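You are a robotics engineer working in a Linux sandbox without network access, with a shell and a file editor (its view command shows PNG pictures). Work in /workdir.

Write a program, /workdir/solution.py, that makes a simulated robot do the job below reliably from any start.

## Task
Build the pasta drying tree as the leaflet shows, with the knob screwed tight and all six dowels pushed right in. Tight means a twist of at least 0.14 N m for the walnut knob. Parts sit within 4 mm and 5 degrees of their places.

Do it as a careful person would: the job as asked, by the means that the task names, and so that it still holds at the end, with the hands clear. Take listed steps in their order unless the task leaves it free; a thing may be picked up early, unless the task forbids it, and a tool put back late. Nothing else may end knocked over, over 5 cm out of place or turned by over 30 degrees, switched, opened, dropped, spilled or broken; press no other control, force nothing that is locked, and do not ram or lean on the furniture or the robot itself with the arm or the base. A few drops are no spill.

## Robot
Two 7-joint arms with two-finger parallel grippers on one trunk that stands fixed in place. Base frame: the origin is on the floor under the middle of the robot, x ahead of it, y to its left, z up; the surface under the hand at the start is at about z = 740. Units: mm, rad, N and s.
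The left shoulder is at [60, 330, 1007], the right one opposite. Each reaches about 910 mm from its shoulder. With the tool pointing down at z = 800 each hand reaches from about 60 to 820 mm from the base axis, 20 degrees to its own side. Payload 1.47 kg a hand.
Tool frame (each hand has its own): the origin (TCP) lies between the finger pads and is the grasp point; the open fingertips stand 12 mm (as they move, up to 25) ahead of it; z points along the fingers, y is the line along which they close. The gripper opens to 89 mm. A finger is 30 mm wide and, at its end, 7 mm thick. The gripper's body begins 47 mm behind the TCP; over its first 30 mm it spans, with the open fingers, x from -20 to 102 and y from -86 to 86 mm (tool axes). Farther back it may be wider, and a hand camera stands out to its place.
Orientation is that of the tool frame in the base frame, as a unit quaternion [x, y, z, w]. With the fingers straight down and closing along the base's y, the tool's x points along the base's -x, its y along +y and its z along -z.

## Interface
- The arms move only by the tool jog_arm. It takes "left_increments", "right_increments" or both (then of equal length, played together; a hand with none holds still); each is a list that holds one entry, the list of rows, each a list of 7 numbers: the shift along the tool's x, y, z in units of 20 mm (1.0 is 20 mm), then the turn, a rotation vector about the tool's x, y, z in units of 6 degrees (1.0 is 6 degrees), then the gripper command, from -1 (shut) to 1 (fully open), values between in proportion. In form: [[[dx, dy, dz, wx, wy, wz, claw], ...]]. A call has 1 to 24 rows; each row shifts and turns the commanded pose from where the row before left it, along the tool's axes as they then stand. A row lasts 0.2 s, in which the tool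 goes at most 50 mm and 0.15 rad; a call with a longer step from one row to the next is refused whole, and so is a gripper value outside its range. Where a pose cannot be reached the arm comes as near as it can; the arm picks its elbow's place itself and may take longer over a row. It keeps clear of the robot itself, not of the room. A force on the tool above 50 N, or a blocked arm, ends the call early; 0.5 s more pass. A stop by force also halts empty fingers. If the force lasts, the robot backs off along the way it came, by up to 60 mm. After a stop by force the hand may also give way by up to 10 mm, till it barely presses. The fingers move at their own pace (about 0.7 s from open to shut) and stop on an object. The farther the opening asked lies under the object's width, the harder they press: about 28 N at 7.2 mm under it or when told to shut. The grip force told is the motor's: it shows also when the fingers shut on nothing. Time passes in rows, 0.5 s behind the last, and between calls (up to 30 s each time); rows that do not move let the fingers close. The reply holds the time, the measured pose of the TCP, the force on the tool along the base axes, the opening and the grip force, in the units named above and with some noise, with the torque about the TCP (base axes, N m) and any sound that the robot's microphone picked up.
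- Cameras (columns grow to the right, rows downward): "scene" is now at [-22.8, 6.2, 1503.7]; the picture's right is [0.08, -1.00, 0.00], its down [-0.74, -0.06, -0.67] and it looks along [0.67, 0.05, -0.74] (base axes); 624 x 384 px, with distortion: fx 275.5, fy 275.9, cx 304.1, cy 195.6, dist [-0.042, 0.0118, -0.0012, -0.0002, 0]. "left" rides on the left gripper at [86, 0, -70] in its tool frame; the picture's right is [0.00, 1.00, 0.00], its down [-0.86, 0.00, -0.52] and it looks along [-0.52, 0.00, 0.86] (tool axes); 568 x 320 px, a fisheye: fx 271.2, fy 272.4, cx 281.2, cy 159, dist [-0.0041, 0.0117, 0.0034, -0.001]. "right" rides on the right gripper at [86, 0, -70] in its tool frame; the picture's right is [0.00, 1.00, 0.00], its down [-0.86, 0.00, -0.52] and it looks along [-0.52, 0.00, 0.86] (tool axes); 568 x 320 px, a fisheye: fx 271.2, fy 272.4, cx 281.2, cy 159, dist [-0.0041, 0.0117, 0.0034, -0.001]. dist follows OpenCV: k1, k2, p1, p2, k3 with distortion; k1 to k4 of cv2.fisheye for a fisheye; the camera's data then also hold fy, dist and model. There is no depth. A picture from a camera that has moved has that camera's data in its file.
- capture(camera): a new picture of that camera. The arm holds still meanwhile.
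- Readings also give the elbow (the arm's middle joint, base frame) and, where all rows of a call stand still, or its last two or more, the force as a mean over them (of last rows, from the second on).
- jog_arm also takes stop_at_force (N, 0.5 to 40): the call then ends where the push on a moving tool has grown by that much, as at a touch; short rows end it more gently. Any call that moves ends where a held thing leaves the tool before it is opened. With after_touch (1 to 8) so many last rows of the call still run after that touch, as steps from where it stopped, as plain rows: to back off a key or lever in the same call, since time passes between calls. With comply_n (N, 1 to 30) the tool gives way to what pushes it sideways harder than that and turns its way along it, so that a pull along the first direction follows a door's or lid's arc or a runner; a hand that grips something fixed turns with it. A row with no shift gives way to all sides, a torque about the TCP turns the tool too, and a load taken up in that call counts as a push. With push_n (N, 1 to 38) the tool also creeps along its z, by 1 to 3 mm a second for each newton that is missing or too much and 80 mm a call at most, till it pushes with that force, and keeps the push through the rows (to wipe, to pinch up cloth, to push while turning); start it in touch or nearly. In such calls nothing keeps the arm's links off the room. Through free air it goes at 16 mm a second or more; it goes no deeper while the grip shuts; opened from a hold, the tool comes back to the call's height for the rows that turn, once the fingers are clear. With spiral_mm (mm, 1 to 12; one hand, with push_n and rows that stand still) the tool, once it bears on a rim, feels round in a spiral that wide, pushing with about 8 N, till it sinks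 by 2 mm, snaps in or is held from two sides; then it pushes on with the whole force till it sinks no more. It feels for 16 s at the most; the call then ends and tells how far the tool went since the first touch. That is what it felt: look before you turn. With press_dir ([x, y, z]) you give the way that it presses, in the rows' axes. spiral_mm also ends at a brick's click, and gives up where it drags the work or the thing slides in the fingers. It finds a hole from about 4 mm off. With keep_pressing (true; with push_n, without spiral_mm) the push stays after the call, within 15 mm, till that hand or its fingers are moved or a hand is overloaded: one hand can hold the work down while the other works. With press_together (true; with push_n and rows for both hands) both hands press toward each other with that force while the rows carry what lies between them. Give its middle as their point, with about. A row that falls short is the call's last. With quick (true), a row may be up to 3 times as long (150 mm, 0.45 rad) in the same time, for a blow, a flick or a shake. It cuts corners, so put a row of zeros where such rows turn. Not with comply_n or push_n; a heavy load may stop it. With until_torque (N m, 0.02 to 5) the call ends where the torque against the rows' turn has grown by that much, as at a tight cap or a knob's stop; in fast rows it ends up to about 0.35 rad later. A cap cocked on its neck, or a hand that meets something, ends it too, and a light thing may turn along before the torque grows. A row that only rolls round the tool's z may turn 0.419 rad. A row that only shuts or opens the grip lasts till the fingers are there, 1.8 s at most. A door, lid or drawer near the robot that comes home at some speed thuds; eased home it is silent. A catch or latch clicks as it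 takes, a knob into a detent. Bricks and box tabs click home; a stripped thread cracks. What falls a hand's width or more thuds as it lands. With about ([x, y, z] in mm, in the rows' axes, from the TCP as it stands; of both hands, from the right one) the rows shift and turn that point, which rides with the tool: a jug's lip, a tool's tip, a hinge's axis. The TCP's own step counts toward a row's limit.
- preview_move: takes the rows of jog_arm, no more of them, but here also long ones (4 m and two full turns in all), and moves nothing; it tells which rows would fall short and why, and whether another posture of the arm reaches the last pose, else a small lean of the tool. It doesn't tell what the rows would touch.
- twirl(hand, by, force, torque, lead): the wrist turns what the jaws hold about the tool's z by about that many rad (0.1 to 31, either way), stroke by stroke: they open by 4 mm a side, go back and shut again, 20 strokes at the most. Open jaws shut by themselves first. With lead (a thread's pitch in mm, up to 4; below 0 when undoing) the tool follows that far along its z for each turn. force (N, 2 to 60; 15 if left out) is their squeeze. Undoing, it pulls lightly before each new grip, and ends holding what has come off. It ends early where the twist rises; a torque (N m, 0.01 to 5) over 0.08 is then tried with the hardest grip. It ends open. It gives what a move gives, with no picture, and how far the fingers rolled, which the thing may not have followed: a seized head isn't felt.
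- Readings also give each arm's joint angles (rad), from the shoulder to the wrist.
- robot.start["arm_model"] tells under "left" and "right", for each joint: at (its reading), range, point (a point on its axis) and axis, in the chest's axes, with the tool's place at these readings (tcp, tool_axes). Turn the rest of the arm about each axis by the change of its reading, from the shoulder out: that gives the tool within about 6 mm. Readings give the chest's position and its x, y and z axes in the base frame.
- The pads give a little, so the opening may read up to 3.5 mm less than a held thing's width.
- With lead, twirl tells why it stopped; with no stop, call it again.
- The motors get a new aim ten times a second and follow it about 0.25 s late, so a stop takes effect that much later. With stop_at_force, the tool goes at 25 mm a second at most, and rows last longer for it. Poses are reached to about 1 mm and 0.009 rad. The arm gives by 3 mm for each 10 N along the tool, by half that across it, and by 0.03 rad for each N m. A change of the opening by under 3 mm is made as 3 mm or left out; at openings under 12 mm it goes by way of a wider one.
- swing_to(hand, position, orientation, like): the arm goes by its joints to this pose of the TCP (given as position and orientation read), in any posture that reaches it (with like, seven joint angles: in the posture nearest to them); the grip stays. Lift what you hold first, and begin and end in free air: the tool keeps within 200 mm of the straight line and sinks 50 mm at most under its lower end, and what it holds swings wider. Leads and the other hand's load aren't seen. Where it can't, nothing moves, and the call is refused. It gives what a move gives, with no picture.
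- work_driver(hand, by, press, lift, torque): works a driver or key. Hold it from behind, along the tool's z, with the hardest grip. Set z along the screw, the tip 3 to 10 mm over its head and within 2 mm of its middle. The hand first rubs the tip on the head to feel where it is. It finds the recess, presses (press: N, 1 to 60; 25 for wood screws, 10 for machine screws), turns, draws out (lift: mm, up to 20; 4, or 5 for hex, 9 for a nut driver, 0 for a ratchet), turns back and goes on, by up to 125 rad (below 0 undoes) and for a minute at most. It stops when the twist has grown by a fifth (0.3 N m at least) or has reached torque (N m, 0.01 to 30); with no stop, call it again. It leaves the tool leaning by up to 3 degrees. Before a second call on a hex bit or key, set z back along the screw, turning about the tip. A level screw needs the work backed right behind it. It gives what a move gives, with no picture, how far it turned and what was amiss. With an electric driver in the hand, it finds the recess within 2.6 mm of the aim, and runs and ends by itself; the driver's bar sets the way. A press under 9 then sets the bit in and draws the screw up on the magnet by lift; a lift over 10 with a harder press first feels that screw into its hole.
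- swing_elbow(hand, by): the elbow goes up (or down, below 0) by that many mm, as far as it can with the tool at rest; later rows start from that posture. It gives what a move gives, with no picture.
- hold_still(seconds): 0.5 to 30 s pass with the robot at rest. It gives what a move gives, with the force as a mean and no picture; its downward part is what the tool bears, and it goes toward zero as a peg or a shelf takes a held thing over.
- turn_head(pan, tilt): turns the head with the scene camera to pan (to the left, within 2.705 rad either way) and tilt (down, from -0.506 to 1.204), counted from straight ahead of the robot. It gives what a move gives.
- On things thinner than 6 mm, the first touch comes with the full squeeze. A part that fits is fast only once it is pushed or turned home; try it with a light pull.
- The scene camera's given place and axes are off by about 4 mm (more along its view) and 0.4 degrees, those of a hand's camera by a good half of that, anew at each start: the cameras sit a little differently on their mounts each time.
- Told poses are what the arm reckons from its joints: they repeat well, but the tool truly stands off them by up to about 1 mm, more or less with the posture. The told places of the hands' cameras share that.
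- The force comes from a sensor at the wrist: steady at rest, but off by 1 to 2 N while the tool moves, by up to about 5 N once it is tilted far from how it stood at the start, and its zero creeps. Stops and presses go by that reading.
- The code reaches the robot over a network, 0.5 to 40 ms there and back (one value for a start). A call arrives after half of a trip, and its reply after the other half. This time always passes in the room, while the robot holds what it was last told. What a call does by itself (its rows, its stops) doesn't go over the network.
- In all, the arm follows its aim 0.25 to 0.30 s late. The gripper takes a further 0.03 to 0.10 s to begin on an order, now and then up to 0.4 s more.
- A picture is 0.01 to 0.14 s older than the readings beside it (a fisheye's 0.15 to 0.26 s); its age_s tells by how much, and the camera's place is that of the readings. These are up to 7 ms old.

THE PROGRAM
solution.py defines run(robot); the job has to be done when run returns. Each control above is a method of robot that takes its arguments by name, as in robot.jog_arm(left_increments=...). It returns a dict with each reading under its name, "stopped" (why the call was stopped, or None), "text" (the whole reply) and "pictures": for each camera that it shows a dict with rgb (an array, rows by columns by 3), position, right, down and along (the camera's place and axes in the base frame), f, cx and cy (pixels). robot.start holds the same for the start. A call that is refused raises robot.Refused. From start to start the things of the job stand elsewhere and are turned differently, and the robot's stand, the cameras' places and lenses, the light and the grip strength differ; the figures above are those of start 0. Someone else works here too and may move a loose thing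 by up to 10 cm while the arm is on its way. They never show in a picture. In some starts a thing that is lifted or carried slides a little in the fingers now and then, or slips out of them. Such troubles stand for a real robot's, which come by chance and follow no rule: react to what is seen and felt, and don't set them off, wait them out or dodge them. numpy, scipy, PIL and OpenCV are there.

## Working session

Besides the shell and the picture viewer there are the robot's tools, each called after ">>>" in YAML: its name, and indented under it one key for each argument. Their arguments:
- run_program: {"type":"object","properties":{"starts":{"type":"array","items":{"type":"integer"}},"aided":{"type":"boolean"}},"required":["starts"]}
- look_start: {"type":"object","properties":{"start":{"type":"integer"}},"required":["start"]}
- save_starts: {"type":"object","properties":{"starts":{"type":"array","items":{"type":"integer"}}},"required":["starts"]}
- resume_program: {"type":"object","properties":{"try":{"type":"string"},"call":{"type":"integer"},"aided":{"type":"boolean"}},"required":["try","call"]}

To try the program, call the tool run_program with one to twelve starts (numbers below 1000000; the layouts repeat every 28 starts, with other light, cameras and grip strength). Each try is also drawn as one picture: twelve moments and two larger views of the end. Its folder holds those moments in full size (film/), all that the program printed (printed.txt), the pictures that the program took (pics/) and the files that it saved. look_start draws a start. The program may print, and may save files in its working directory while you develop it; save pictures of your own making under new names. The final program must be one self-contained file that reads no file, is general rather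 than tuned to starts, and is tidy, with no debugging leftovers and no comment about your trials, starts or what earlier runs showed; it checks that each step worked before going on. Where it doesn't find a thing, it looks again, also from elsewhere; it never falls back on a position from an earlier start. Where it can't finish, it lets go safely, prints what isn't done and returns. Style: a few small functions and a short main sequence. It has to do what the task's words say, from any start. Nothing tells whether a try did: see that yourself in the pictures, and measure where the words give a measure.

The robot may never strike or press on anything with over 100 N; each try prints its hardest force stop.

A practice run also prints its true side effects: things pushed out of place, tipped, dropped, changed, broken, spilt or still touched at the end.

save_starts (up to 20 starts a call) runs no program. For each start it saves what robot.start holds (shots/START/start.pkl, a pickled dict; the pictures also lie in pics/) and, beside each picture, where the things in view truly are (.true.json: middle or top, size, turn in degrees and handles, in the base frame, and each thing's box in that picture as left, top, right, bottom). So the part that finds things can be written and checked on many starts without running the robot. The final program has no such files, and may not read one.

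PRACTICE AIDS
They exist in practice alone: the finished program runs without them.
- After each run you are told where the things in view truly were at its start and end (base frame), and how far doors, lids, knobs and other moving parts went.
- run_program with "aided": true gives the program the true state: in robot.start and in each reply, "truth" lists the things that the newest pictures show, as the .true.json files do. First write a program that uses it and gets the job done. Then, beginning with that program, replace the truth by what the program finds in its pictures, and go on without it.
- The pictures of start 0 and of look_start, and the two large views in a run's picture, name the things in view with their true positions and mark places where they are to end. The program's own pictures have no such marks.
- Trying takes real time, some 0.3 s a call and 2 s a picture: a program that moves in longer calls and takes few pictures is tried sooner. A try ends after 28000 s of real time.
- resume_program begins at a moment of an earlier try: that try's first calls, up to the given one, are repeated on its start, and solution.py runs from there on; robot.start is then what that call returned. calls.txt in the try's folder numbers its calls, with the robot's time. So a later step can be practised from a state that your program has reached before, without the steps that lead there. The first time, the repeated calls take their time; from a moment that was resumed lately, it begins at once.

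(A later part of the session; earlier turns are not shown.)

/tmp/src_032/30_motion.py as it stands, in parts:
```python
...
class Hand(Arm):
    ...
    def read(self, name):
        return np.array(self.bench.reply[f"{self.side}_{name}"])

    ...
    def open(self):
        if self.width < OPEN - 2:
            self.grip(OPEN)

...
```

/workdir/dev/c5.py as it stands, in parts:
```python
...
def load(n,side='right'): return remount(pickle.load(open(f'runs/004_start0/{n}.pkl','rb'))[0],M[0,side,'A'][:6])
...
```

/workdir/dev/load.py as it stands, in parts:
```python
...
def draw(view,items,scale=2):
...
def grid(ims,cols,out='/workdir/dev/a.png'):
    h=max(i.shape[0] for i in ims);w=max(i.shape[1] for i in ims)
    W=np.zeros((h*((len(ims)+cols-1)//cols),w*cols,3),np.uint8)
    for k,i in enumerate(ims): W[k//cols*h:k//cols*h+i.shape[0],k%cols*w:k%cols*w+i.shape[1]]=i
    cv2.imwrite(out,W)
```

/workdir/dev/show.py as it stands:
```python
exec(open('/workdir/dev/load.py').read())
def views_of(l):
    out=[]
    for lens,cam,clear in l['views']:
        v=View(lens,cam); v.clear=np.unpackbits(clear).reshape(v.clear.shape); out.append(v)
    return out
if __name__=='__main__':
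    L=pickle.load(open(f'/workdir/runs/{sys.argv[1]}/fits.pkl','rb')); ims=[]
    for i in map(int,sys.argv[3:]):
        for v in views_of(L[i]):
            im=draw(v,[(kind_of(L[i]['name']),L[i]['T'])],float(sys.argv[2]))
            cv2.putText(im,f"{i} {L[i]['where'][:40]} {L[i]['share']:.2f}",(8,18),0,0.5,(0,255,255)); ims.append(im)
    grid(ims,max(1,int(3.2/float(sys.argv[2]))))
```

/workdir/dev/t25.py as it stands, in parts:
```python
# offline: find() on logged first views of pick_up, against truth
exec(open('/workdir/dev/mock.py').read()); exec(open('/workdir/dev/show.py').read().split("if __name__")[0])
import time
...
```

```bash
cd /workdir && grep "truth\|crowded\|picked\|roll_clear" runs/034_start313/log.txt | sed -e 's/foot.*hub \[[^;]*;//' -e 's/dowel //g' -e 's/knob[^;]*;//' | cut -c1-230 | sed -n '2,40p'; python - <<'E'
exec(open('/workdir/dev/show.py').read().split("if __name__")[0])
ims=[]
for s,c in ((313,34),(313,75),(313,130),(313,142)):
    L=pickle.load(open(f'runs/034_start{s}/fits.pkl','rb'))
    c=min({l['call'] for l in L},key=lambda k:abs(k-c))
    l=max([l for l in L if l['call']==c],key=lambda l:l['share'])
    im=draw(views_of(l)[0],[],1.2); cv2.putText(im,f"{s} {c} {l['share']:.2f}",(8,18),0,0.6,(0,255,255)); ims.append(im)
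grid(ims,2)
E
```

```text
24    truth left  [541, 233, 757] 15/90; [580, 243, 757] 15/90; [618, 253, 757] 15/90; [658, 264, 757] -165/90; [696, 274, 757] 15/90; [734, 284, 757] 15/90;  rest [638, 258, 748] -75/0
31 ## crowded 10
35    truth left  [575, 240, 757] 15/90; [613, 251, 757] 15/90; [651, 261, 757] 15/90; [690, 272, 757] -165/90; [728, 282, 757] 15/90; [767, 292, 757] 15/90;  rest [671, 267, 748] -75/0
39    truth left  [575, 240, 757] 15/90; [613, 251, 757] 15/90; [651, 261, 757] 15/90; [690, 272, 757] -165/90; [728, 282, 757] 15/90; [767, 292, 757] 15/90;  rest [671, 267, 748] -75/0
41 ## picked 9.8
63    truth left  [685, 509, 745] -97/90; [613, 251, 757] 15/90; [651, 261, 757] 15/90; [690, 272, 757] -165/90; [728, 282, 757] 15/90; [767, 292, 757] 15/90;  rest [671, 267, 748] -75/0
70 ## crowded 13
74    truth left  [685, 509, 745] -97/90; [637, 256, 757] 16/90; [675, 267, 757] 16/90; [714, 277, 757] -164/90; [752, 288, 757] 16/90; [791, 298, 757] 16/90;  rest [695, 272, 748] -74/0; board [980, 455, 748] -85/0
78    truth left  [685, 509, 745] -97/90; [637, 256, 757] 16/90; [675, 267, 757] 16/90; [714, 277, 757] -164/90; [752, 288, 757] 16/90; [791, 298, 757] 16/90;  rest [695, 272, 748] -74/0; board [980, 455, 748] -85/0
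83    truth left  [685, 509, 745] -97/90; [637, 256, 757] 16/90; [675, 267, 757] 16/90; [714, 277, 757] -164/90; [752, 288, 757] 16/90; [791, 298, 757] 16/90;  rest [695, 272, 748] -74/0; board [980, 455, 748] -85/0
88    truth left  [685, 509, 745] -97/90; [637, 256, 757] 16/90; [675, 267, 757] 16/90; [714, 277, 757] -164/90; [752, 288, 757] 16/90; [791, 298, 757] 16/90;  rest [695, 272, 748] -74/0; board [980, 455, 748] -85/0
90 ## picked 10.1
118    truth left  [685, 512, 745] -99/90; [637, 256, 757] 16/90; [649, 490, 745] 90/90; [714, 277, 757] -164/90; [752, 288, 757] 16/90; [791, 298, 757] 16/90;  rest [695, 272, 748] -74/0; board [980, 455, 748] -85/0
124 ## crowded 16
128    truth left  [685, 512, 745] -99/90; [665, 261, 757] 17/90; [649, 490, 745] 90/90; [742, 284, 757] -163/90; [780, 296, 757] 17/90; [819, 307, 757] 17/90;  rest [724, 278, 748] -73/0; board [980, 455, 748] -85/0
131    truth left  [685, 512, 745] -99/90; [665, 261, 757] 17/90; [649, 490, 745] 90/90; [742, 284, 757] -163/90; [780, 296, 757] 17/90; [819, 307, 757] 17/90;  rest [724, 278, 748] -73/0; board [980, 455, 748] -85/0
135    truth left  [685, 512, 745] -99/90; [665, 261, 757] 17/90; [649, 490, 745] 90/90; [742, 284, 757] -163/90; [780, 296, 757] 17/90; [819, 307, 757] 17/90;  rest [724, 278, 748] -73/0; board [980, 455, 748] -85/0
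140    truth left  [685, 512, 745] -99/90; [665, 261, 757] 17/90; [649, 490, 745] 90/90; [742, 284, 757] -163/90; [780, 296, 757] 17/90; [819, 307, 757] 17/90;  rest [724, 278, 748] -73/0; board [980, 455, 748] -85/0
144    truth left  [685, 512, 745] -99/90; [665, 261, 757] 17/90; [649, 490, 745] 90/90; [742, 284, 757] -163/90; [780, 296, 757] 17/90; [819, 307, 757] 17/90;  rest [724, 278, 748] -73/0; board [980, 455, 748] -85/0
149    truth left  [685, 512, 745] -99/90; [665, 261, 757] 17/90; [649, 490, 745] 90/90; [742, 284, 757] -163/90; [780, 296, 757] 17/90; [819, 307, 757] 17/90;  rest [724, 278, 748] -73/0; board [980, 455, 748] -85/0
153    truth left  [685, 512, 745] -99/90; [665, 261, 757] 17/90; [649, 490, 745] 90/90; [742, 284, 757] -163/90; [780, 296, 757] 17/90; [819, 307, 757] 17/90;  rest [724, 278, 748] -73/0; board [980, 455, 748] -85/0
155 ## picked 9.8
172    truth left  [685, 512, 745] -99/90; [665, 261, 757] 17/90; [649, 490, 745] 90/90; [762, 48, 745] -135/90; [780, 296, 757] 17/90; [819, 307, 757] 17/90;  rest [724, 278, 748] -73/0; board [980, 455, 748] -85/0
178 ## crowded 19
182    truth left  [685, 512, 745] -99/90; [684, 265, 757] 17/90; [649, 490, 745] 90/90; [762, 48, 745] -135/90; [799, 300, 757] 17/90; [837, 311, 757] 17/90;  rest [742, 283, 748] -73/0; board [980, 455, 748] -85/0
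186    truth left  [685, 512, 745] -99/90; [684, 265, 757] 17/90; [649, 490, 745] 90/90; [762, 48, 745] -135/90; [799, 300, 757] 17/90; [837, 311, 757] 17/90;  rest [742, 283, 748] -73/0; board [980, 455, 748] -85/0
188 ## picked 10.1
```

View /workdir/dev/a.png

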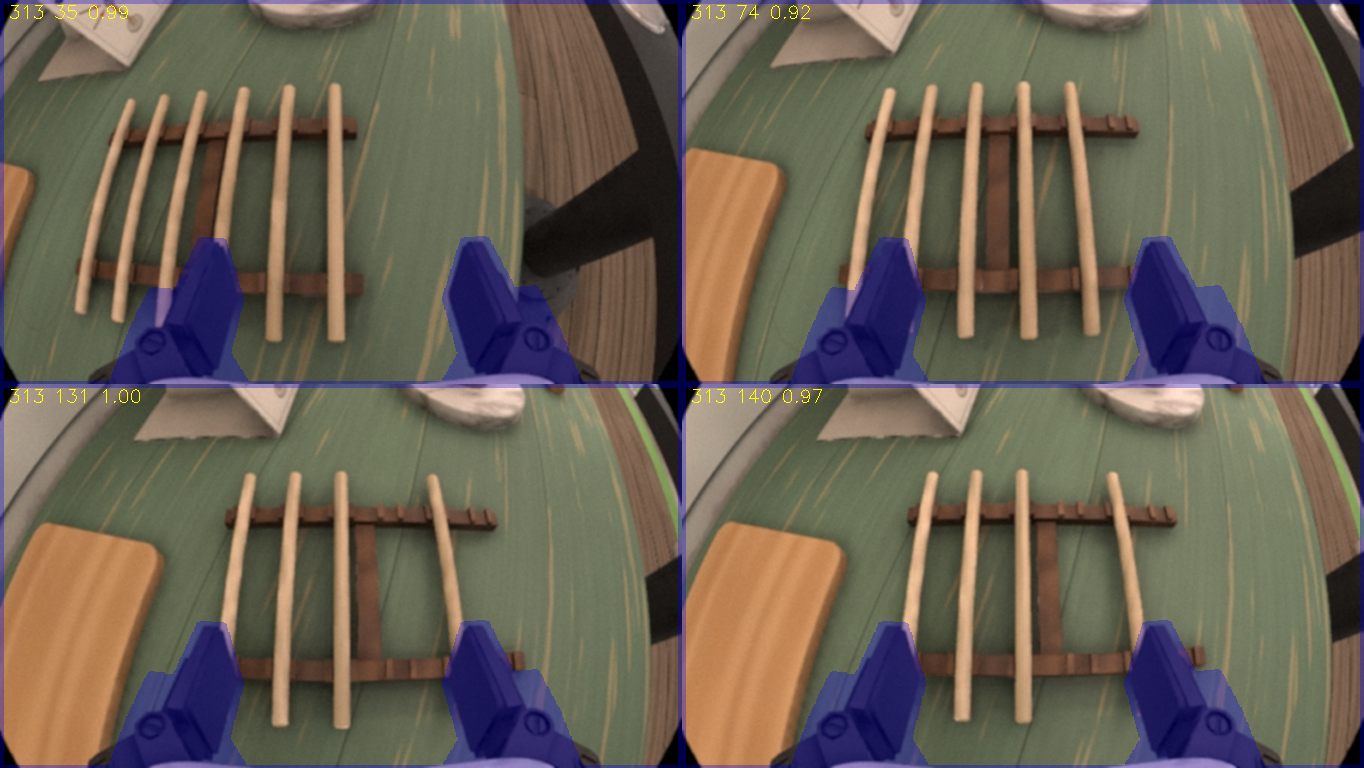

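```bash
cd /workdir; ls; wc -l src/*.py; cat mk.sh; cat dev/y.sh; cat dev/debug.py
```

```text
__pycache__
dev
mk.sh
pics
runs
shots
solution.py
src
start0
  135 src/10_base.py
  257 src/20_vision.py
  261 src/30_motion.py
  185 src/40_bench.py
  230 src/50_handling.py
  334 src/60_steps.py
 1402 total
#!/bin/sh
# ./mk.sh | ./mk.sh final | ./mk.sh RUN STEP
cd /workdir; cat src/*.py $X > solution.py
if [ "$1" != final ]; then
python - "$@" >> solution.py <<'PY'
import sys,pickle
if len(sys.argv)>2:
    i,n,state=pickle.load(open(f'runs/{sys.argv[1]}/states.pkl','rb'))[int(sys.argv[2])]
    st=pickle.load(open(f"shots/{int(sys.argv[1].split('start')[1])%28}/start.pkl",'rb'))
    st={k:st[k] for k in('arm_model','chest position')}
    print('\n_RESUME='+repr((i,n,state,pickle.dumps(st)))); print('resume at call',n,file=sys.stderr)
else: print('\n_RESUME=None')
PY
cat dev/debug.py >> solution.py; fi
python -m py_compile solution.py; wc -l solution.py
#!/bin/sh
# dev/y.sh file : experiment with the debug wrapper
cd /workdir; (cat src/*.py $1; echo "_RESUME=None"; cat dev/debug.py) > solution.py; python -m py_compile solution.py


# ======================================================== development wrapper
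import pickle as _pk, sys as _sys, traceback as _tb, builtins as _bi
np.set_printoptions(precision=1,suppress=True,linewidth=200)
_LOG=[]; _OUT=open('log.txt','w'); _N=[0]; _TRUTH=[None]; _PICS=[]; _PT=[0]
def _log(*a): _bi.print(_N[0],*a,file=_OUT); _OUT.flush()
_T0=__import__('time').process_time
def print(*a):
    if not str(a[0]).startswith('SEAT'): _bi.print(_N[0],*a)
    _log('##',*a)
def _where():
    f=_sys._getframe(2); names=[]
    while f and len(names)<5:
        n=f.f_code.co_name
        if not n.startswith(('_','<')) and n not in('call','jog','fit_part','fitted','run','insist'): names.append(n)
        if n=='run': break
        f=f.f_back
    return '<'.join(names)
_SW=[]; _BENCH=[]; _HELD={}; _DROPS=[]
class _Robot:
    def __init__(s,r): s.r=r; s.start=r.start; s.Refused=r.Refused
    def __getattr__(s,name):
        def f(**k):
            if _BENCH and name in('jog_arm','swing_to'):
                for h in _BENCH[0].hands:
                    _HELD[h.side]=_HELD.get(h.side,0)+1 if h.load else 0
                    plan=[d for d in _DROPS if d[0]==h.load]
                    if plan and _HELD[h.side]==1 and plan[0][1]==0: _DROPS.remove(plan[0]); _HELD[h.side]=1000
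                    elif plan and _HELD[h.side]==plan[0][1]:
                        _DROPS.remove(plan[0])
                        for claw in (2*(h.width+8)/89-1,-1):
                            _N[0]+=1; r=s.r.jog_arm(**{h.side+'_increments':[[[0,0,0,0,0,0,min(1,claw)]]*4]})
                        _log('## INJECTED DROP',h.load,_where(),h.tool[:3,3]); _bi.print(_N[0],'INJECTED DROP',h.load,h.tool[:3,3].round())
                        return r
            _N[0]+=1; w0=__import__('time').time()
            try: r=getattr(s.r,name)(**k)
            except s.r.Refused as e:
                _log(name,_where(),'REFUSED',e,{a:np.round(b,3).tolist() for a,b in k.items() if a in('like','position')},[np.round(h.read('joint angles'),3).tolist() for h in _BENCH[0].hands]); raise
            if name=='swing_to': _SW.append((_N[0],k,[h.read('joint angles') for h in _BENCH[0].hands],r[k['hand']+'_joint angles'],r['clock']-_BENCH[0].reply['clock'],r['stopped']))
            if name=='capture':
                for p in r['pictures'].values(): p['call']=_N[0]
                _TRUTH[0]=r.get('truth'); _PT[0]+=__import__('time').time()-w0
                if r.get('truth'): _log('   truth',k['camera'],'; '.join(f"{t['name'].split()[-1]} {t['centre']} {t['yaw']:.0f}/{t['tilt']}" for t in r['truth'] if 'leaflet' not in t['name']).replace('.0',''))
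                return r
            side=k.get('hand') or ('left' if 'left_increments' in k else 'right' if 'right_increments' in k else f.__globals__.get('_SIDE','right'))
            f.__globals__['_SIDE']=side
            opt={a:(np.round(b,2).tolist() if a=='press_dir' else b) for a,b in k.items() if 'increments' not in a and a not in('hand','position','orientation','like','seconds')}
            std=('clock','left_','right_','chest ','head pan')
            extra=' | '.join(l for l in r['text'].split('\n') if l.strip() and not l.startswith(std) and 'joints allow a turn' not in l)
            _log(f"t{r['clock']:.0f}/{__import__('time').time()-w0:.1f}",name,side[0],_where(),opt or '',np.array(r[side+'_position']),'F',np.array(r[side+'_wrist_force']),'M',r[side+'_moment'],'w',r[side+'_gripper_width'],('STOP '+str(r['stopped'])) if r['stopped'] else '',extra[:400])
            return r
        return f
_fit_part=fit_part
def fit_part(name,T,views,about,leeway,*a,**k):
    R,share=_fit_part(name,T,views,about,leeway,*a,**k)
    d=inv(about)@R@inv(T)@about
    _log('   FIT',len(_LOG),name,_where(),f'share {share:.2f}','mid',middle(name,R),'moved',d[:3,3],turn_of(d))
    for v in views:
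        if not any(v.lens is p for p in _PICS): _PICS.append(v.lens)
    _LOG.append(dict(name=name,T0=T,T=R,share=share,about=about,leeway=leeway,call=_N[0],where=_where(),truth=_TRUTH[0],views=[(v.lens,v.camera,np.packbits(v.clear)) for v in views]))
    return R,share
_insist=insist; _STEP=[0]; _STATES={}
def _state(bench):
    d={k:v for k,v in vars(bench).items() if k not in('robot','reply','left','right','hands')}
    return _pk.dumps((d,[{k:v for k,v in vars(h).items() if k!='bench'} for h in(bench.left,bench.right)]))
def insist(bench,step,*a,**k):
    i=_STEP[0]; _STEP[0]+=1; _BENCH[:]=[bench]
    if i==1 and '_DROP_PLAN' in globals(): _DROPS.extend(_DROP_PLAN(bench))
    if _RESUME:
        if i<_RESUME[0]: return True
        if i==_RESUME[0]:
            d,hs=_pk.loads(_RESUME[2]); vars(bench).update(d)
            for h,v in zip((bench.left,bench.right),hs): vars(h).update(v)
    _STATES[i]=(i,_N[0],_state(bench)); _pk.dump(_STATES,open('states.pkl','wb'))
    _log('== STEP',i,step.__name__,'cpu%.0f pic%.0f'%(_T0(),_PT[0]),*[x for x in a if isinstance(x,(str,int))])
    return _insist(bench,step,*a,**k)
_run=run
def run(robot):
    if _RESUME:
        _N[0]=_RESUME[1]; robot.start={**_pk.loads(_RESUME[3]),**robot.start}
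    try: _run(_Robot(robot))
    except Exception: print(_tb.format_exc()[-500:])
    finally: _pk.dump(_LOG,open('fits.pkl','wb')); _pk.dump(_SW,open('swings.pkl','wb'))
```

```bash
cd /workdir; cat src/10_base.py src/20_vision.py
```

```text
"""Builds the pasta drying tree: post into foot, hub, knob, then six dowels.

Poses are 4 x 4 matrices in the base frame; lengths are in mm, angles in degrees unless they are
joint angles. A part's own z is its axis, and its own x is the normal of one of its flats.
"""
import copy
from contextlib import suppress
from itertools import product

import cv2
import numpy as np
from scipy.spatial.transform import Rotation

X, Y, Z = np.eye(3)
TABLE = 740.0
FOOT_RADIUS, SOCKET_TOP, SOCKET_DEPTH = 85.0, 64.0, 40.0
POST_SHOULDER, POST_TENON, POST_LENGTH, POST_CORNERS = 270.0, 304.0, 316.0, 30.0
HUB_FLAT, HUB_HEIGHT, KNOB_HEIGHT = 40.0, 36.0, 36.0
HOLE_HEIGHT, HOLE_SLOPE, HOLE_DEPTH = 20.0, 8.0, 26.0
DOWEL_LENGTH, DOWEL_RADIUS, REST_HEIGHT = 200.0, 5.0, 17.0
LENGTHS = {"foot": SOCKET_TOP, "disc": SOCKET_TOP, "post": POST_LENGTH, "hub": HUB_HEIGHT, "block": HUB_HEIGHT,
           "knob": KNOB_HEIGHT, "dowel": DOWEL_LENGTH, "rest": REST_HEIGHT}
OPEN, ARM_GIVE, KNOB_TORQUE = 89.0, 0.42, 0.22


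class Trouble(Exception):
    """A step did not work out."""


# ---------------------------------------------------------------- geometry

def unit(v):
    return np.asarray(v, float) / np.linalg.norm(v)


def pose(at=(0, 0, 0), turn=(0, 0, 0)):
    """A pose from a place and a rotation vector in degrees."""
    T = np.eye(4)
    T[:3, :3], T[:3, 3] = Rotation.from_rotvec(turn, degrees=True).as_matrix(), at
    return T


def frame(at, z, x):
    """The pose at a place with this z axis and its x axis as near to x as may be."""
    z = unit(z)
    y = unit(np.cross(z, x))
    T = pose(at)
    T[:3, :3] = np.column_stack([np.cross(y, z), y, z])
    return T


def inv(T):
    return np.linalg.inv(T)


def carry(T, points):
    return np.asarray(points, float) @ T[:3, :3].T + T[:3, 3]


def moved(T, by):
    """The pose shifted along the base axes."""
    return pose(by) @ T


def turn_of(T):
    return Rotation.from_matrix(T[:3, :3]).as_rotvec(degrees=True)


def heading(v):
    return np.degrees(np.arctan2(v[1], v[0]))


def level(angle):
    return np.array([np.cos(np.radians(angle)), np.sin(np.radians(angle)), 0])


def wrap(angle, period=360):
    return (angle + period / 2) % period - period / 2


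def apart(a, b):
    """Distance over the table between two places."""
    return np.hypot(a[0] - b[0], a[1] - b[1])


def leaning(at, towards, tilt):
    """Tool pose with the fingers tilted from straight down to a heading, the camera on top."""
    return pose(at, towards * Z) @ pose(turn=180 * X) @ pose(turn=tilt * Y)


# ---------------------------------------------------------------- shapes of the parts

def ring(sides, radius, z=0.0):
    """Corners of a regular polygon whose flats lie at this radius."""
    a = (np.arange(sides) + 0.5) * 2 * np.pi / sides
    return np.column_stack([np.cos(a), np.sin(a), 0 * a]) * radius / np.cos(np.pi / sides) + z * Z


def solid(sides, *profile):
    return np.vstack([ring(sides, radius, z) for radius, z in profile])


def hole_mouth(face):
    """Pose of a dowel hole in the hub's frame; its z points out along the dowel."""
    return pose(turn=60 * face * Z) @ pose((HUB_FLAT, 0, HOLE_HEIGHT), (90 - HOLE_SLOPE) * Y)


# Each part: convex solids, the colour channel that sets it off, and rims of dark holes.
DISC = solid(240, (83, 0), (84.7, 3), (84.7, 20), (84, 22.6), (82.5, 24.8), (79.5, 26))
HUB = solid(6, (39, 0), (HUB_FLAT, 1), (HUB_FLAT, 35), (39, HUB_HEIGHT))
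HUB_OVER = pose(HUB_HEIGHT * Z, 180 * X)
BORE = [ring(6, 9.1, HUB_HEIGHT), carry(HUB_OVER, ring(6, 9.1, HUB_HEIGHT))]
SHAPES = {
    "foot": ([DISC], "blue", [ring(6, 13.1, SOCKET_TOP)]),
    "disc": ([DISC], "blue", []),
    "post": ([solid(6, (11, 0), (13, 2), (13, POST_SHOULDER)),
              solid(6, (9, POST_SHOULDER), (9, POST_TENON - 2), (7, POST_TENON))], "warm", []),
    "hub": ([HUB], "warm", BORE + [carry(hole_mouth(k) @ pose(turn=HOLE_SLOPE * Y), ring(16, 5.0)) for k in range(6)]),
    "block": ([HUB], "warm", BORE),
    "knob": ([solid(32, (12.7, 0), (12.7, 4), (10, 8.6)),
              solid(32, (10, 8.6), (16.6, 16.5), (16.6, 27.6), (15.1, 30.6), (3, 36.2))], "warm", []),
    "dowel": ([solid(24, (3.5, 0), (5, 1.5), (5, DOWEL_LENGTH - 1.5), (3.5, DOWEL_LENGTH))],
              "blue", []),
}


def kind_of(name):
    return name.split()[0]


def fingertip(width):
    """How far the fingertips stand ahead of the TCP at an opening."""
    return np.interp(width, (0, 15, 30, 45, 60, 75, OPEN), (23.3, 23.5, 23, 21.5, 19, 15.3, 10.3))


# ---------------------------------------------------------------- seeing

HAND_CAMERA = frame((86, 0, -70), (-0.517, 0, 0.856), Y)
CHANNELS = {"light": (0.33, 0.34, 0.33), "blue": (0, 0.2, 0.8), "warm": (2.2, -2, -0.2)}


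class View:
    """A picture together with the pose of the camera that took it."""

    def __init__(self, picture, camera=None):
        self.lens = picture
        self.rgb = cv2.GaussianBlur(picture["rgb"].astype(np.float32), (0, 0), 0.6)
        self.camera = camera if camera is not None else frame(
            picture["position"], picture["along"], picture["right"])
        self.clear = np.zeros(self.rgb.shape[:2], np.uint8)
        self.clear[3:-3, 3:-3] = 1

    def project(self, points):
        x, y, z = np.moveaxis(carry(inv(self.camera), points), -1, 0)
        k = self.lens["dist"]
        if self.lens["model"] == "fisheye":
            r = np.hypot(x, y) + 1e-9
            a = np.minimum(np.arctan2(r, z), 1.6)
            scale = a * np.polyval([k[3], k[2], k[1], k[0], 1], a * a) / r
            u, v = x * scale, y * scale
        else:
            x, y = x / np.maximum(z, 1), y / np.maximum(z, 1)
            r2 = np.minimum(x * x + y * y, 3)
            scale = np.polyval([k[4], k[1], k[0], 1], r2)
            u = x * scale + 2 * k[2] * x * y + k[3] * (r2 + 2 * x * x)
            v = y * scale + 2 * k[3] * x * y + k[2] * (r2 + 2 * y * y)
        return np.stack([u * self.lens["f"] + self.lens["cx"],
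                         v * self.lens["fy"] + self.lens["cy"]], -1)

    def hide(self, corners):
        """Marks the pixels behind a convex body as hidden."""
        halfway = (corners[:, None] + corners).reshape(-1, 3) / 2
        hull = cv2.convexHull(self.project(halfway).round().astype(np.int32))
        cv2.fillConvexPoly(self.clear, hull, 0)
        cv2.polylines(self.clear, [hull], True, 0, 5)

    def edges(self, points, along, bright, channel, reach):
        """Looks across model edges for a step in colour, up to reach pixels off.

        Gives where each was found, its normal, and which are in view and which were found."""
        at = self.project(points)
        t = self.project(points + 0.1 * along) - at
        t /= np.linalg.norm(t, axis=1, keepdims=True) + 1e-12
        n = t[:, ::-1] * (1, -1)
        n *= np.sign(((self.project(points + 0.1 * bright) - at) * n).sum(1, keepdims=True))
        s = np.arange(-reach - 1, reach + 1.01, 0.25)
        line = at[:, None] + s[:, None] * n[:, None]
        colours = sum(sample(self.rgb, line + k * t[:, None]) for k in (-1, 0, 1)) / 3
        steps, s = colours[:, 6:] - colours[:, :-6], s[3:-3]
        if channel == "any":
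            rise = np.linalg.norm(steps, axis=2)
        else:
            rise = steps @ np.array(CHANNELS[channel])
        i = np.clip((rise * (1 - 0.5 * (s / reach) ** 2)).argmax(1), 2, len(s) - 3)
        a, b, c = (rise[np.arange(len(i)), i + k] for k in (-2, 0, 2))
        off = s[i] + 0.25 * np.clip((a - c) / np.minimum(a - 2 * b + c, -1e-6), -2, 2)
        found = at + off[:, None] * n
        in_view = sample(self.clear, at[None], cv2.INTER_NEAREST)[0] > 0
        in_view &= sample(self.clear, found[None], cv2.INTER_NEAREST)[0] > 0
        return found, n, in_view, in_view & (b > 6) & (np.abs(off) < reach - 0.3)


def sample(image, pixels, how=cv2.INTER_CUBIC):
    pixels = np.clip(pixels, -100, 2000).astype(np.float32)
    return cv2.remap(image, pixels[..., 0], pixels[..., 1], how)


def along_edges(corners, inside, spacing):
    """Points spread round a closed outline, with its direction and the way to its inside."""
    sides = np.roll(corners, -1, 0) - corners
    lengths = np.linalg.norm(sides, axis=1)
    ends = np.cumsum(lengths)
    s = np.arange(spacing / 2, ends[-1], spacing)
    i = np.searchsorted(ends, s)
    points = corners[i] + sides[i] * (1 - (ends[i] - s) / lengths[i])[:, None]
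    return points, sides[i] / lengths[i, None], (inside - points) / 10


def outline(name, eye, channel=None):
    """The edges of a part as seen from an eye given in the part's frame."""
    solids, usual, rims = SHAPES[name]
    centre = np.vstack(solids).mean(0)
    spacing = np.clip(np.linalg.norm(centre - eye) / 90, 1.5, 4)
    axis = np.clip(eye[2], solids[0][:, 2].min(), solids[-1][:, 2].max()) * Z
    sight = inv(frame(eye, axis - eye, (0.31, 0.42, 0.85)))

    def flat(points):
        p = carry(sight, points)
        return (1000 * p[:, :2] / np.maximum(p[:, 2:], 1e-3)).astype(np.float32)

    hulls = [cv2.convexHull(flat(s), returnPoints=False)[:, 0] for s in solids]
    for corners, hull in zip(solids, hulls):
        edge = along_edges(corners[hull], corners.mean(0), spacing)
        free = np.ones(len(edge[0]), bool)
        for other, cover in zip(solids, hulls):
            if other is not corners:
                cover = flat(other[cover])
                free &= [cv2.pointPolygonTest(cover, (float(u), float(v)), True) < -2
                         for u, v in flat(edge[0])]
        if free.any():
            yield [part[free] for part in edge], channel or usual
    for rim in rims:
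        facing = unit(np.cross(rim[1] - rim[0], rim[2] - rim[1])) @ unit(eye - rim[0])
        if facing > 0.3:
            points, along, inward = along_edges(rim, rim.mean(0), spacing * 0.6)
            yield (points, along, -inward), channel or "light"


def fit(edges_from, T, views, about, leeway, reaches):
    """Moves a model from the pose T until its edges lie on those in the views.

    leeway is how far it may shift and turn along the axes of the pose about; reaches are the search
    widths in pixels, round by round. Gives the pose and the share of its visible edges that were
    met, counted along its worst axis."""
    x, leeway, rest = np.zeros(6), np.array(leeway, float), inv(about) @ T
    model = lambda x: about @ pose(x[:3], x[3:]) @ rest
    for reach in reaches:
        now, seen, good = model(x), [], []
        for view in views:
            for (points, along, bright), channel in edges_from(carry(inv(now), view.camera[:3, 3])):
                found, normal, visible, sharp = view.edges(
                    carry(now, points), along @ now[:3, :3].T, bright @ now[:3, :3].T, channel, reach)
                seen.append((view, points[visible], found[visible], normal[visible]))
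                good.extend(sharp[visible])
        if sum(good) < 12:
            return T, 0.0

        def misses(now):
            return np.concatenate([((view.project(carry(now, points)) - found) * normal).sum(1)
                                   for view, points, found, normal in seen])

        miss = misses(now)
        slope = np.column_stack([(misses(model(x + d)) - miss) / 0.01 for d in 0.01 * np.eye(6)])
        step = np.zeros(6)
        for spread in max(reach, 3) * np.array([1, 0.5, 0.3, 0.2, 0.2, 0.2]):
            weight = np.array(good) / (1 + ((miss + slope @ step) / spread) ** 2) ** 2 / (1 + spread ** 2)
            step = -np.linalg.solve(slope.T * weight @ slope + np.diag(leeway ** -2),
                                    slope.T * weight @ miss + x / leeway ** 2)
        x = x + step
    miss = misses(model(x))
    nudges = [pose(0.1 * X), pose(0.1 * Y), pose(0.1 * Z), pose(turn=0.2 * Z)]
    pulls = np.column_stack([misses(model(x) @ nudge) - miss for nudge in nudges]) ** 2 + 1e-7
    return model(x), (np.array(good) / (1 + miss ** 4) @ pulls / pulls.sum(0)).min()


def fit_part(name, T, views, about, leeway, channel=None):
    return fit(lambda eye: outline(kind_of(name), eye, channel), T, views, about, leeway, (12, 8, 5, 3, 3, 2, 2, 2))


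def finger_edges(width):
    """The outline of the open finger pads as the hand's own camera sees it."""
    tip, y = fingertip(width), width / 2
    lines = [((15.5, y + 2.7, tip), (15.5, y + 5.2, tip), Z, 6),
             ((15.5, y + 7, tip - 1.5), (15.5, y + 7, tip - 13), Y, 8),
             ((12, y - 1.04, tip - 0.5), (-12, y - 0.76, tip - 0.5), -Y, 12),
             ((-15, y, tip - 4), (-15, y, tip - 30), -Y, 12)]
    rows = [np.array([p, unit(np.subtract(b, a)), out]) * (1, side, 1)
            for side in (1, -1) for a, b, out, n in lines for p in np.linspace(a, b, n)]
    return [(np.swapaxes(rows, 0, 1), "light")]


def band(a, low, high):
    return (a >= low) & (a <= high)


def bar(u, v, length, low, high):
    return (np.abs(u) < length / 2) & band(np.abs(v), low, high)


# For each thing: the height of its map, its size, its possible headings and its patches of colour.
PATTERNS = {
    "foot": (26, 110, [0], lambda u, v: {"white": band(np.hypot(u, v), 58, 78), "not white": np.hypot(u, v) < 24,
                                         "not pale": band(np.hypot(u, v), 92, 104)}),
    "hub": (22, 76, [0], lambda u, v: {"beech": band(np.hypot(u, v), 16, 36),
                                       "paint": band(np.hypot(u, v), 58, 72)}),
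    "knob": (20, 40, [0], lambda u, v: {"walnut": np.hypot(u, v) < 13, "paint": band(np.hypot(u, v), 27, 38)}),
    "post": (15, 170, range(0, 180, 3), lambda u, v: {
        "beech": bar(u, v, 300, 0, 9), "paint": bar(u, v, 340, 22, 34)}),
    "dowel": (10, 120, range(0, 180, 2), lambda u, v: {
        "pale": bar(u, v, 200, 0, 3), "not pale": bar(u, v, 240, 0, 14) & ~bar(u, v, 210, 0, 9)}),
    "rest": (17, 170, range(0, 180, 2), lambda u, v: {
        "pale": bar(u, v, 200, 0, 110) & (np.abs(v % 40 - 20) < 3),
        "not pale": bar(u, v, 240, 0, 125) & ((np.abs(v % 40 - 20) > 12) | (np.abs(u) > 105))}),
    "leaflet": (0, 230, range(-30, 31, 2), lambda u, v: {
        "pale": bar(v, u - 20, 410, 0, 20), "paint": bar(v, u + 15, 410, 0, 15)}),
}


class Plan:
    """A view redrawn as a map of one level over the table, sorted into kinds of surface."""

    CELL = 2.5
    GRID = np.stack(np.meshgrid(np.arange(250, 1100, CELL), np.arange(-760, 760, CELL), [TABLE],
                                indexing="ij"), -1)[:, :, 0]

    def __init__(self, view, height):
        pixels = view.project(self.GRID + height * Z)
        rgb = np.log(np.maximum(sample(view.rgb, pixels, cv2.INTER_LINEAR), 4))
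        self.seen = (sample(view.clear, pixels, cv2.INTER_NEAREST) > 0) & (rgb.max(2) > np.log(12))
        tint = rgb[..., ::2] - rgb[..., 1:2]
        middle = tint[self.seen & band(self.GRID[..., 0], 450, 850) & (np.abs(self.GRID[..., 1]) < 600)]
        if len(middle) < 500:
            raise Trouble("the table is not in view")
        green = np.median(middle[middle[:, 0] <= np.percentile(middle[:, 0], 30)], 0)
        red, blue = np.moveaxis(tint - green, 2, 0)
        bare = (self.seen & (np.abs(red) < 0.1) & (np.abs(blue) < 0.12)).astype(np.float32)
        nearby = lambda a: cv2.blur(a, (71, 71))
        usual = np.median(rgb[bare > 0, 1])
        light = rgb[..., 1] - (nearby(bare * rgb[..., 1]) + 0.01 * usual) / (nearby(bare) + 0.01)
        pale = (light + blue > 0.15) & (red > 0.06)
        glare = rgb[..., 0] > np.log(235)
        beech = (red - blue > 0.55 - 0.2 * glare) & (red > 0.25) & (light > -0.45)
        self.kinds = {
            "paint": (bare > 0) | ((red < 0.28) & (blue < -0.03) & (np.abs(light - 0.1) < 0.25)),
            "beech": beech, "walnut": (red > 0.3) & (light < -0.25),
            "pale": pale, "not pale": ~pale, "white": pale & ~beech, "not white": beech | ~pale}

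    def table_top(self):
        """The pose of the table's top, and its half length and width."""
        paint = cv2.morphologyEx((self.kinds["paint"] & self.seen).astype(np.uint8), cv2.MORPH_OPEN, np.ones((5, 5)))
        _, labels, sizes, _ = cv2.connectedComponentsWithStats(paint)
        cells = self.GRID[labels == 1 + sizes[1:, -1].argmax(), :2].astype(np.float32)
        centre, size, angle = cv2.minAreaRect(cells)
        return pose((*centre, TABLE), angle * Z), np.divide(size, 2)

    def share(self, kind, patch):
        """For each cell, the share of a patch round it that shows this kind of surface."""
        shown = np.where(self.seen, self.kinds[kind], 0.4).astype(np.float32)
        return cv2.filter2D(shown, -1, (patch / patch.sum()).astype(np.float32), borderType=cv2.BORDER_CONSTANT)


def sightings(kind, view, count=1, near=None):
    """The best matches of a thing's pattern in a view, as score, place and heading."""
    height, size, headings, patches = PATTERNS[kind]
    plan = Plan(view, height)
    half = size // plan.CELL
    x, y = np.mgrid[-half:half + 1, -half:half + 1] * plan.CELL
    best, turned = np.zeros((2, *plan.seen.shape))
    for angle in headings:
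        c, s, _ = level(angle)
        score = np.prod([plan.share(*patch) for patch in patches(c * x + s * y, c * y - s * x).items()], 0)
        turned[score > best] = angle
        best = np.maximum(best, score)
    if near is not None:
        best *= np.maximum(0, 1 - (np.linalg.norm((plan.GRID - near)[..., :2], axis=2) / 200) ** 2)
    found = []
    for _ in range(count):
        cell = np.unravel_index(best.argmax(), best.shape)
        found.append((best[cell], plan.GRID[cell], turned[cell]))
        u, v, _ = np.moveaxis(carry(inv(pose(plan.GRID[cell], turned[cell] * Z)), plan.GRID), -1, 0)
        best[bar(u, v, 2 * size, 0, size if len(headings) == 1 else 15)] = 0
    return found
```

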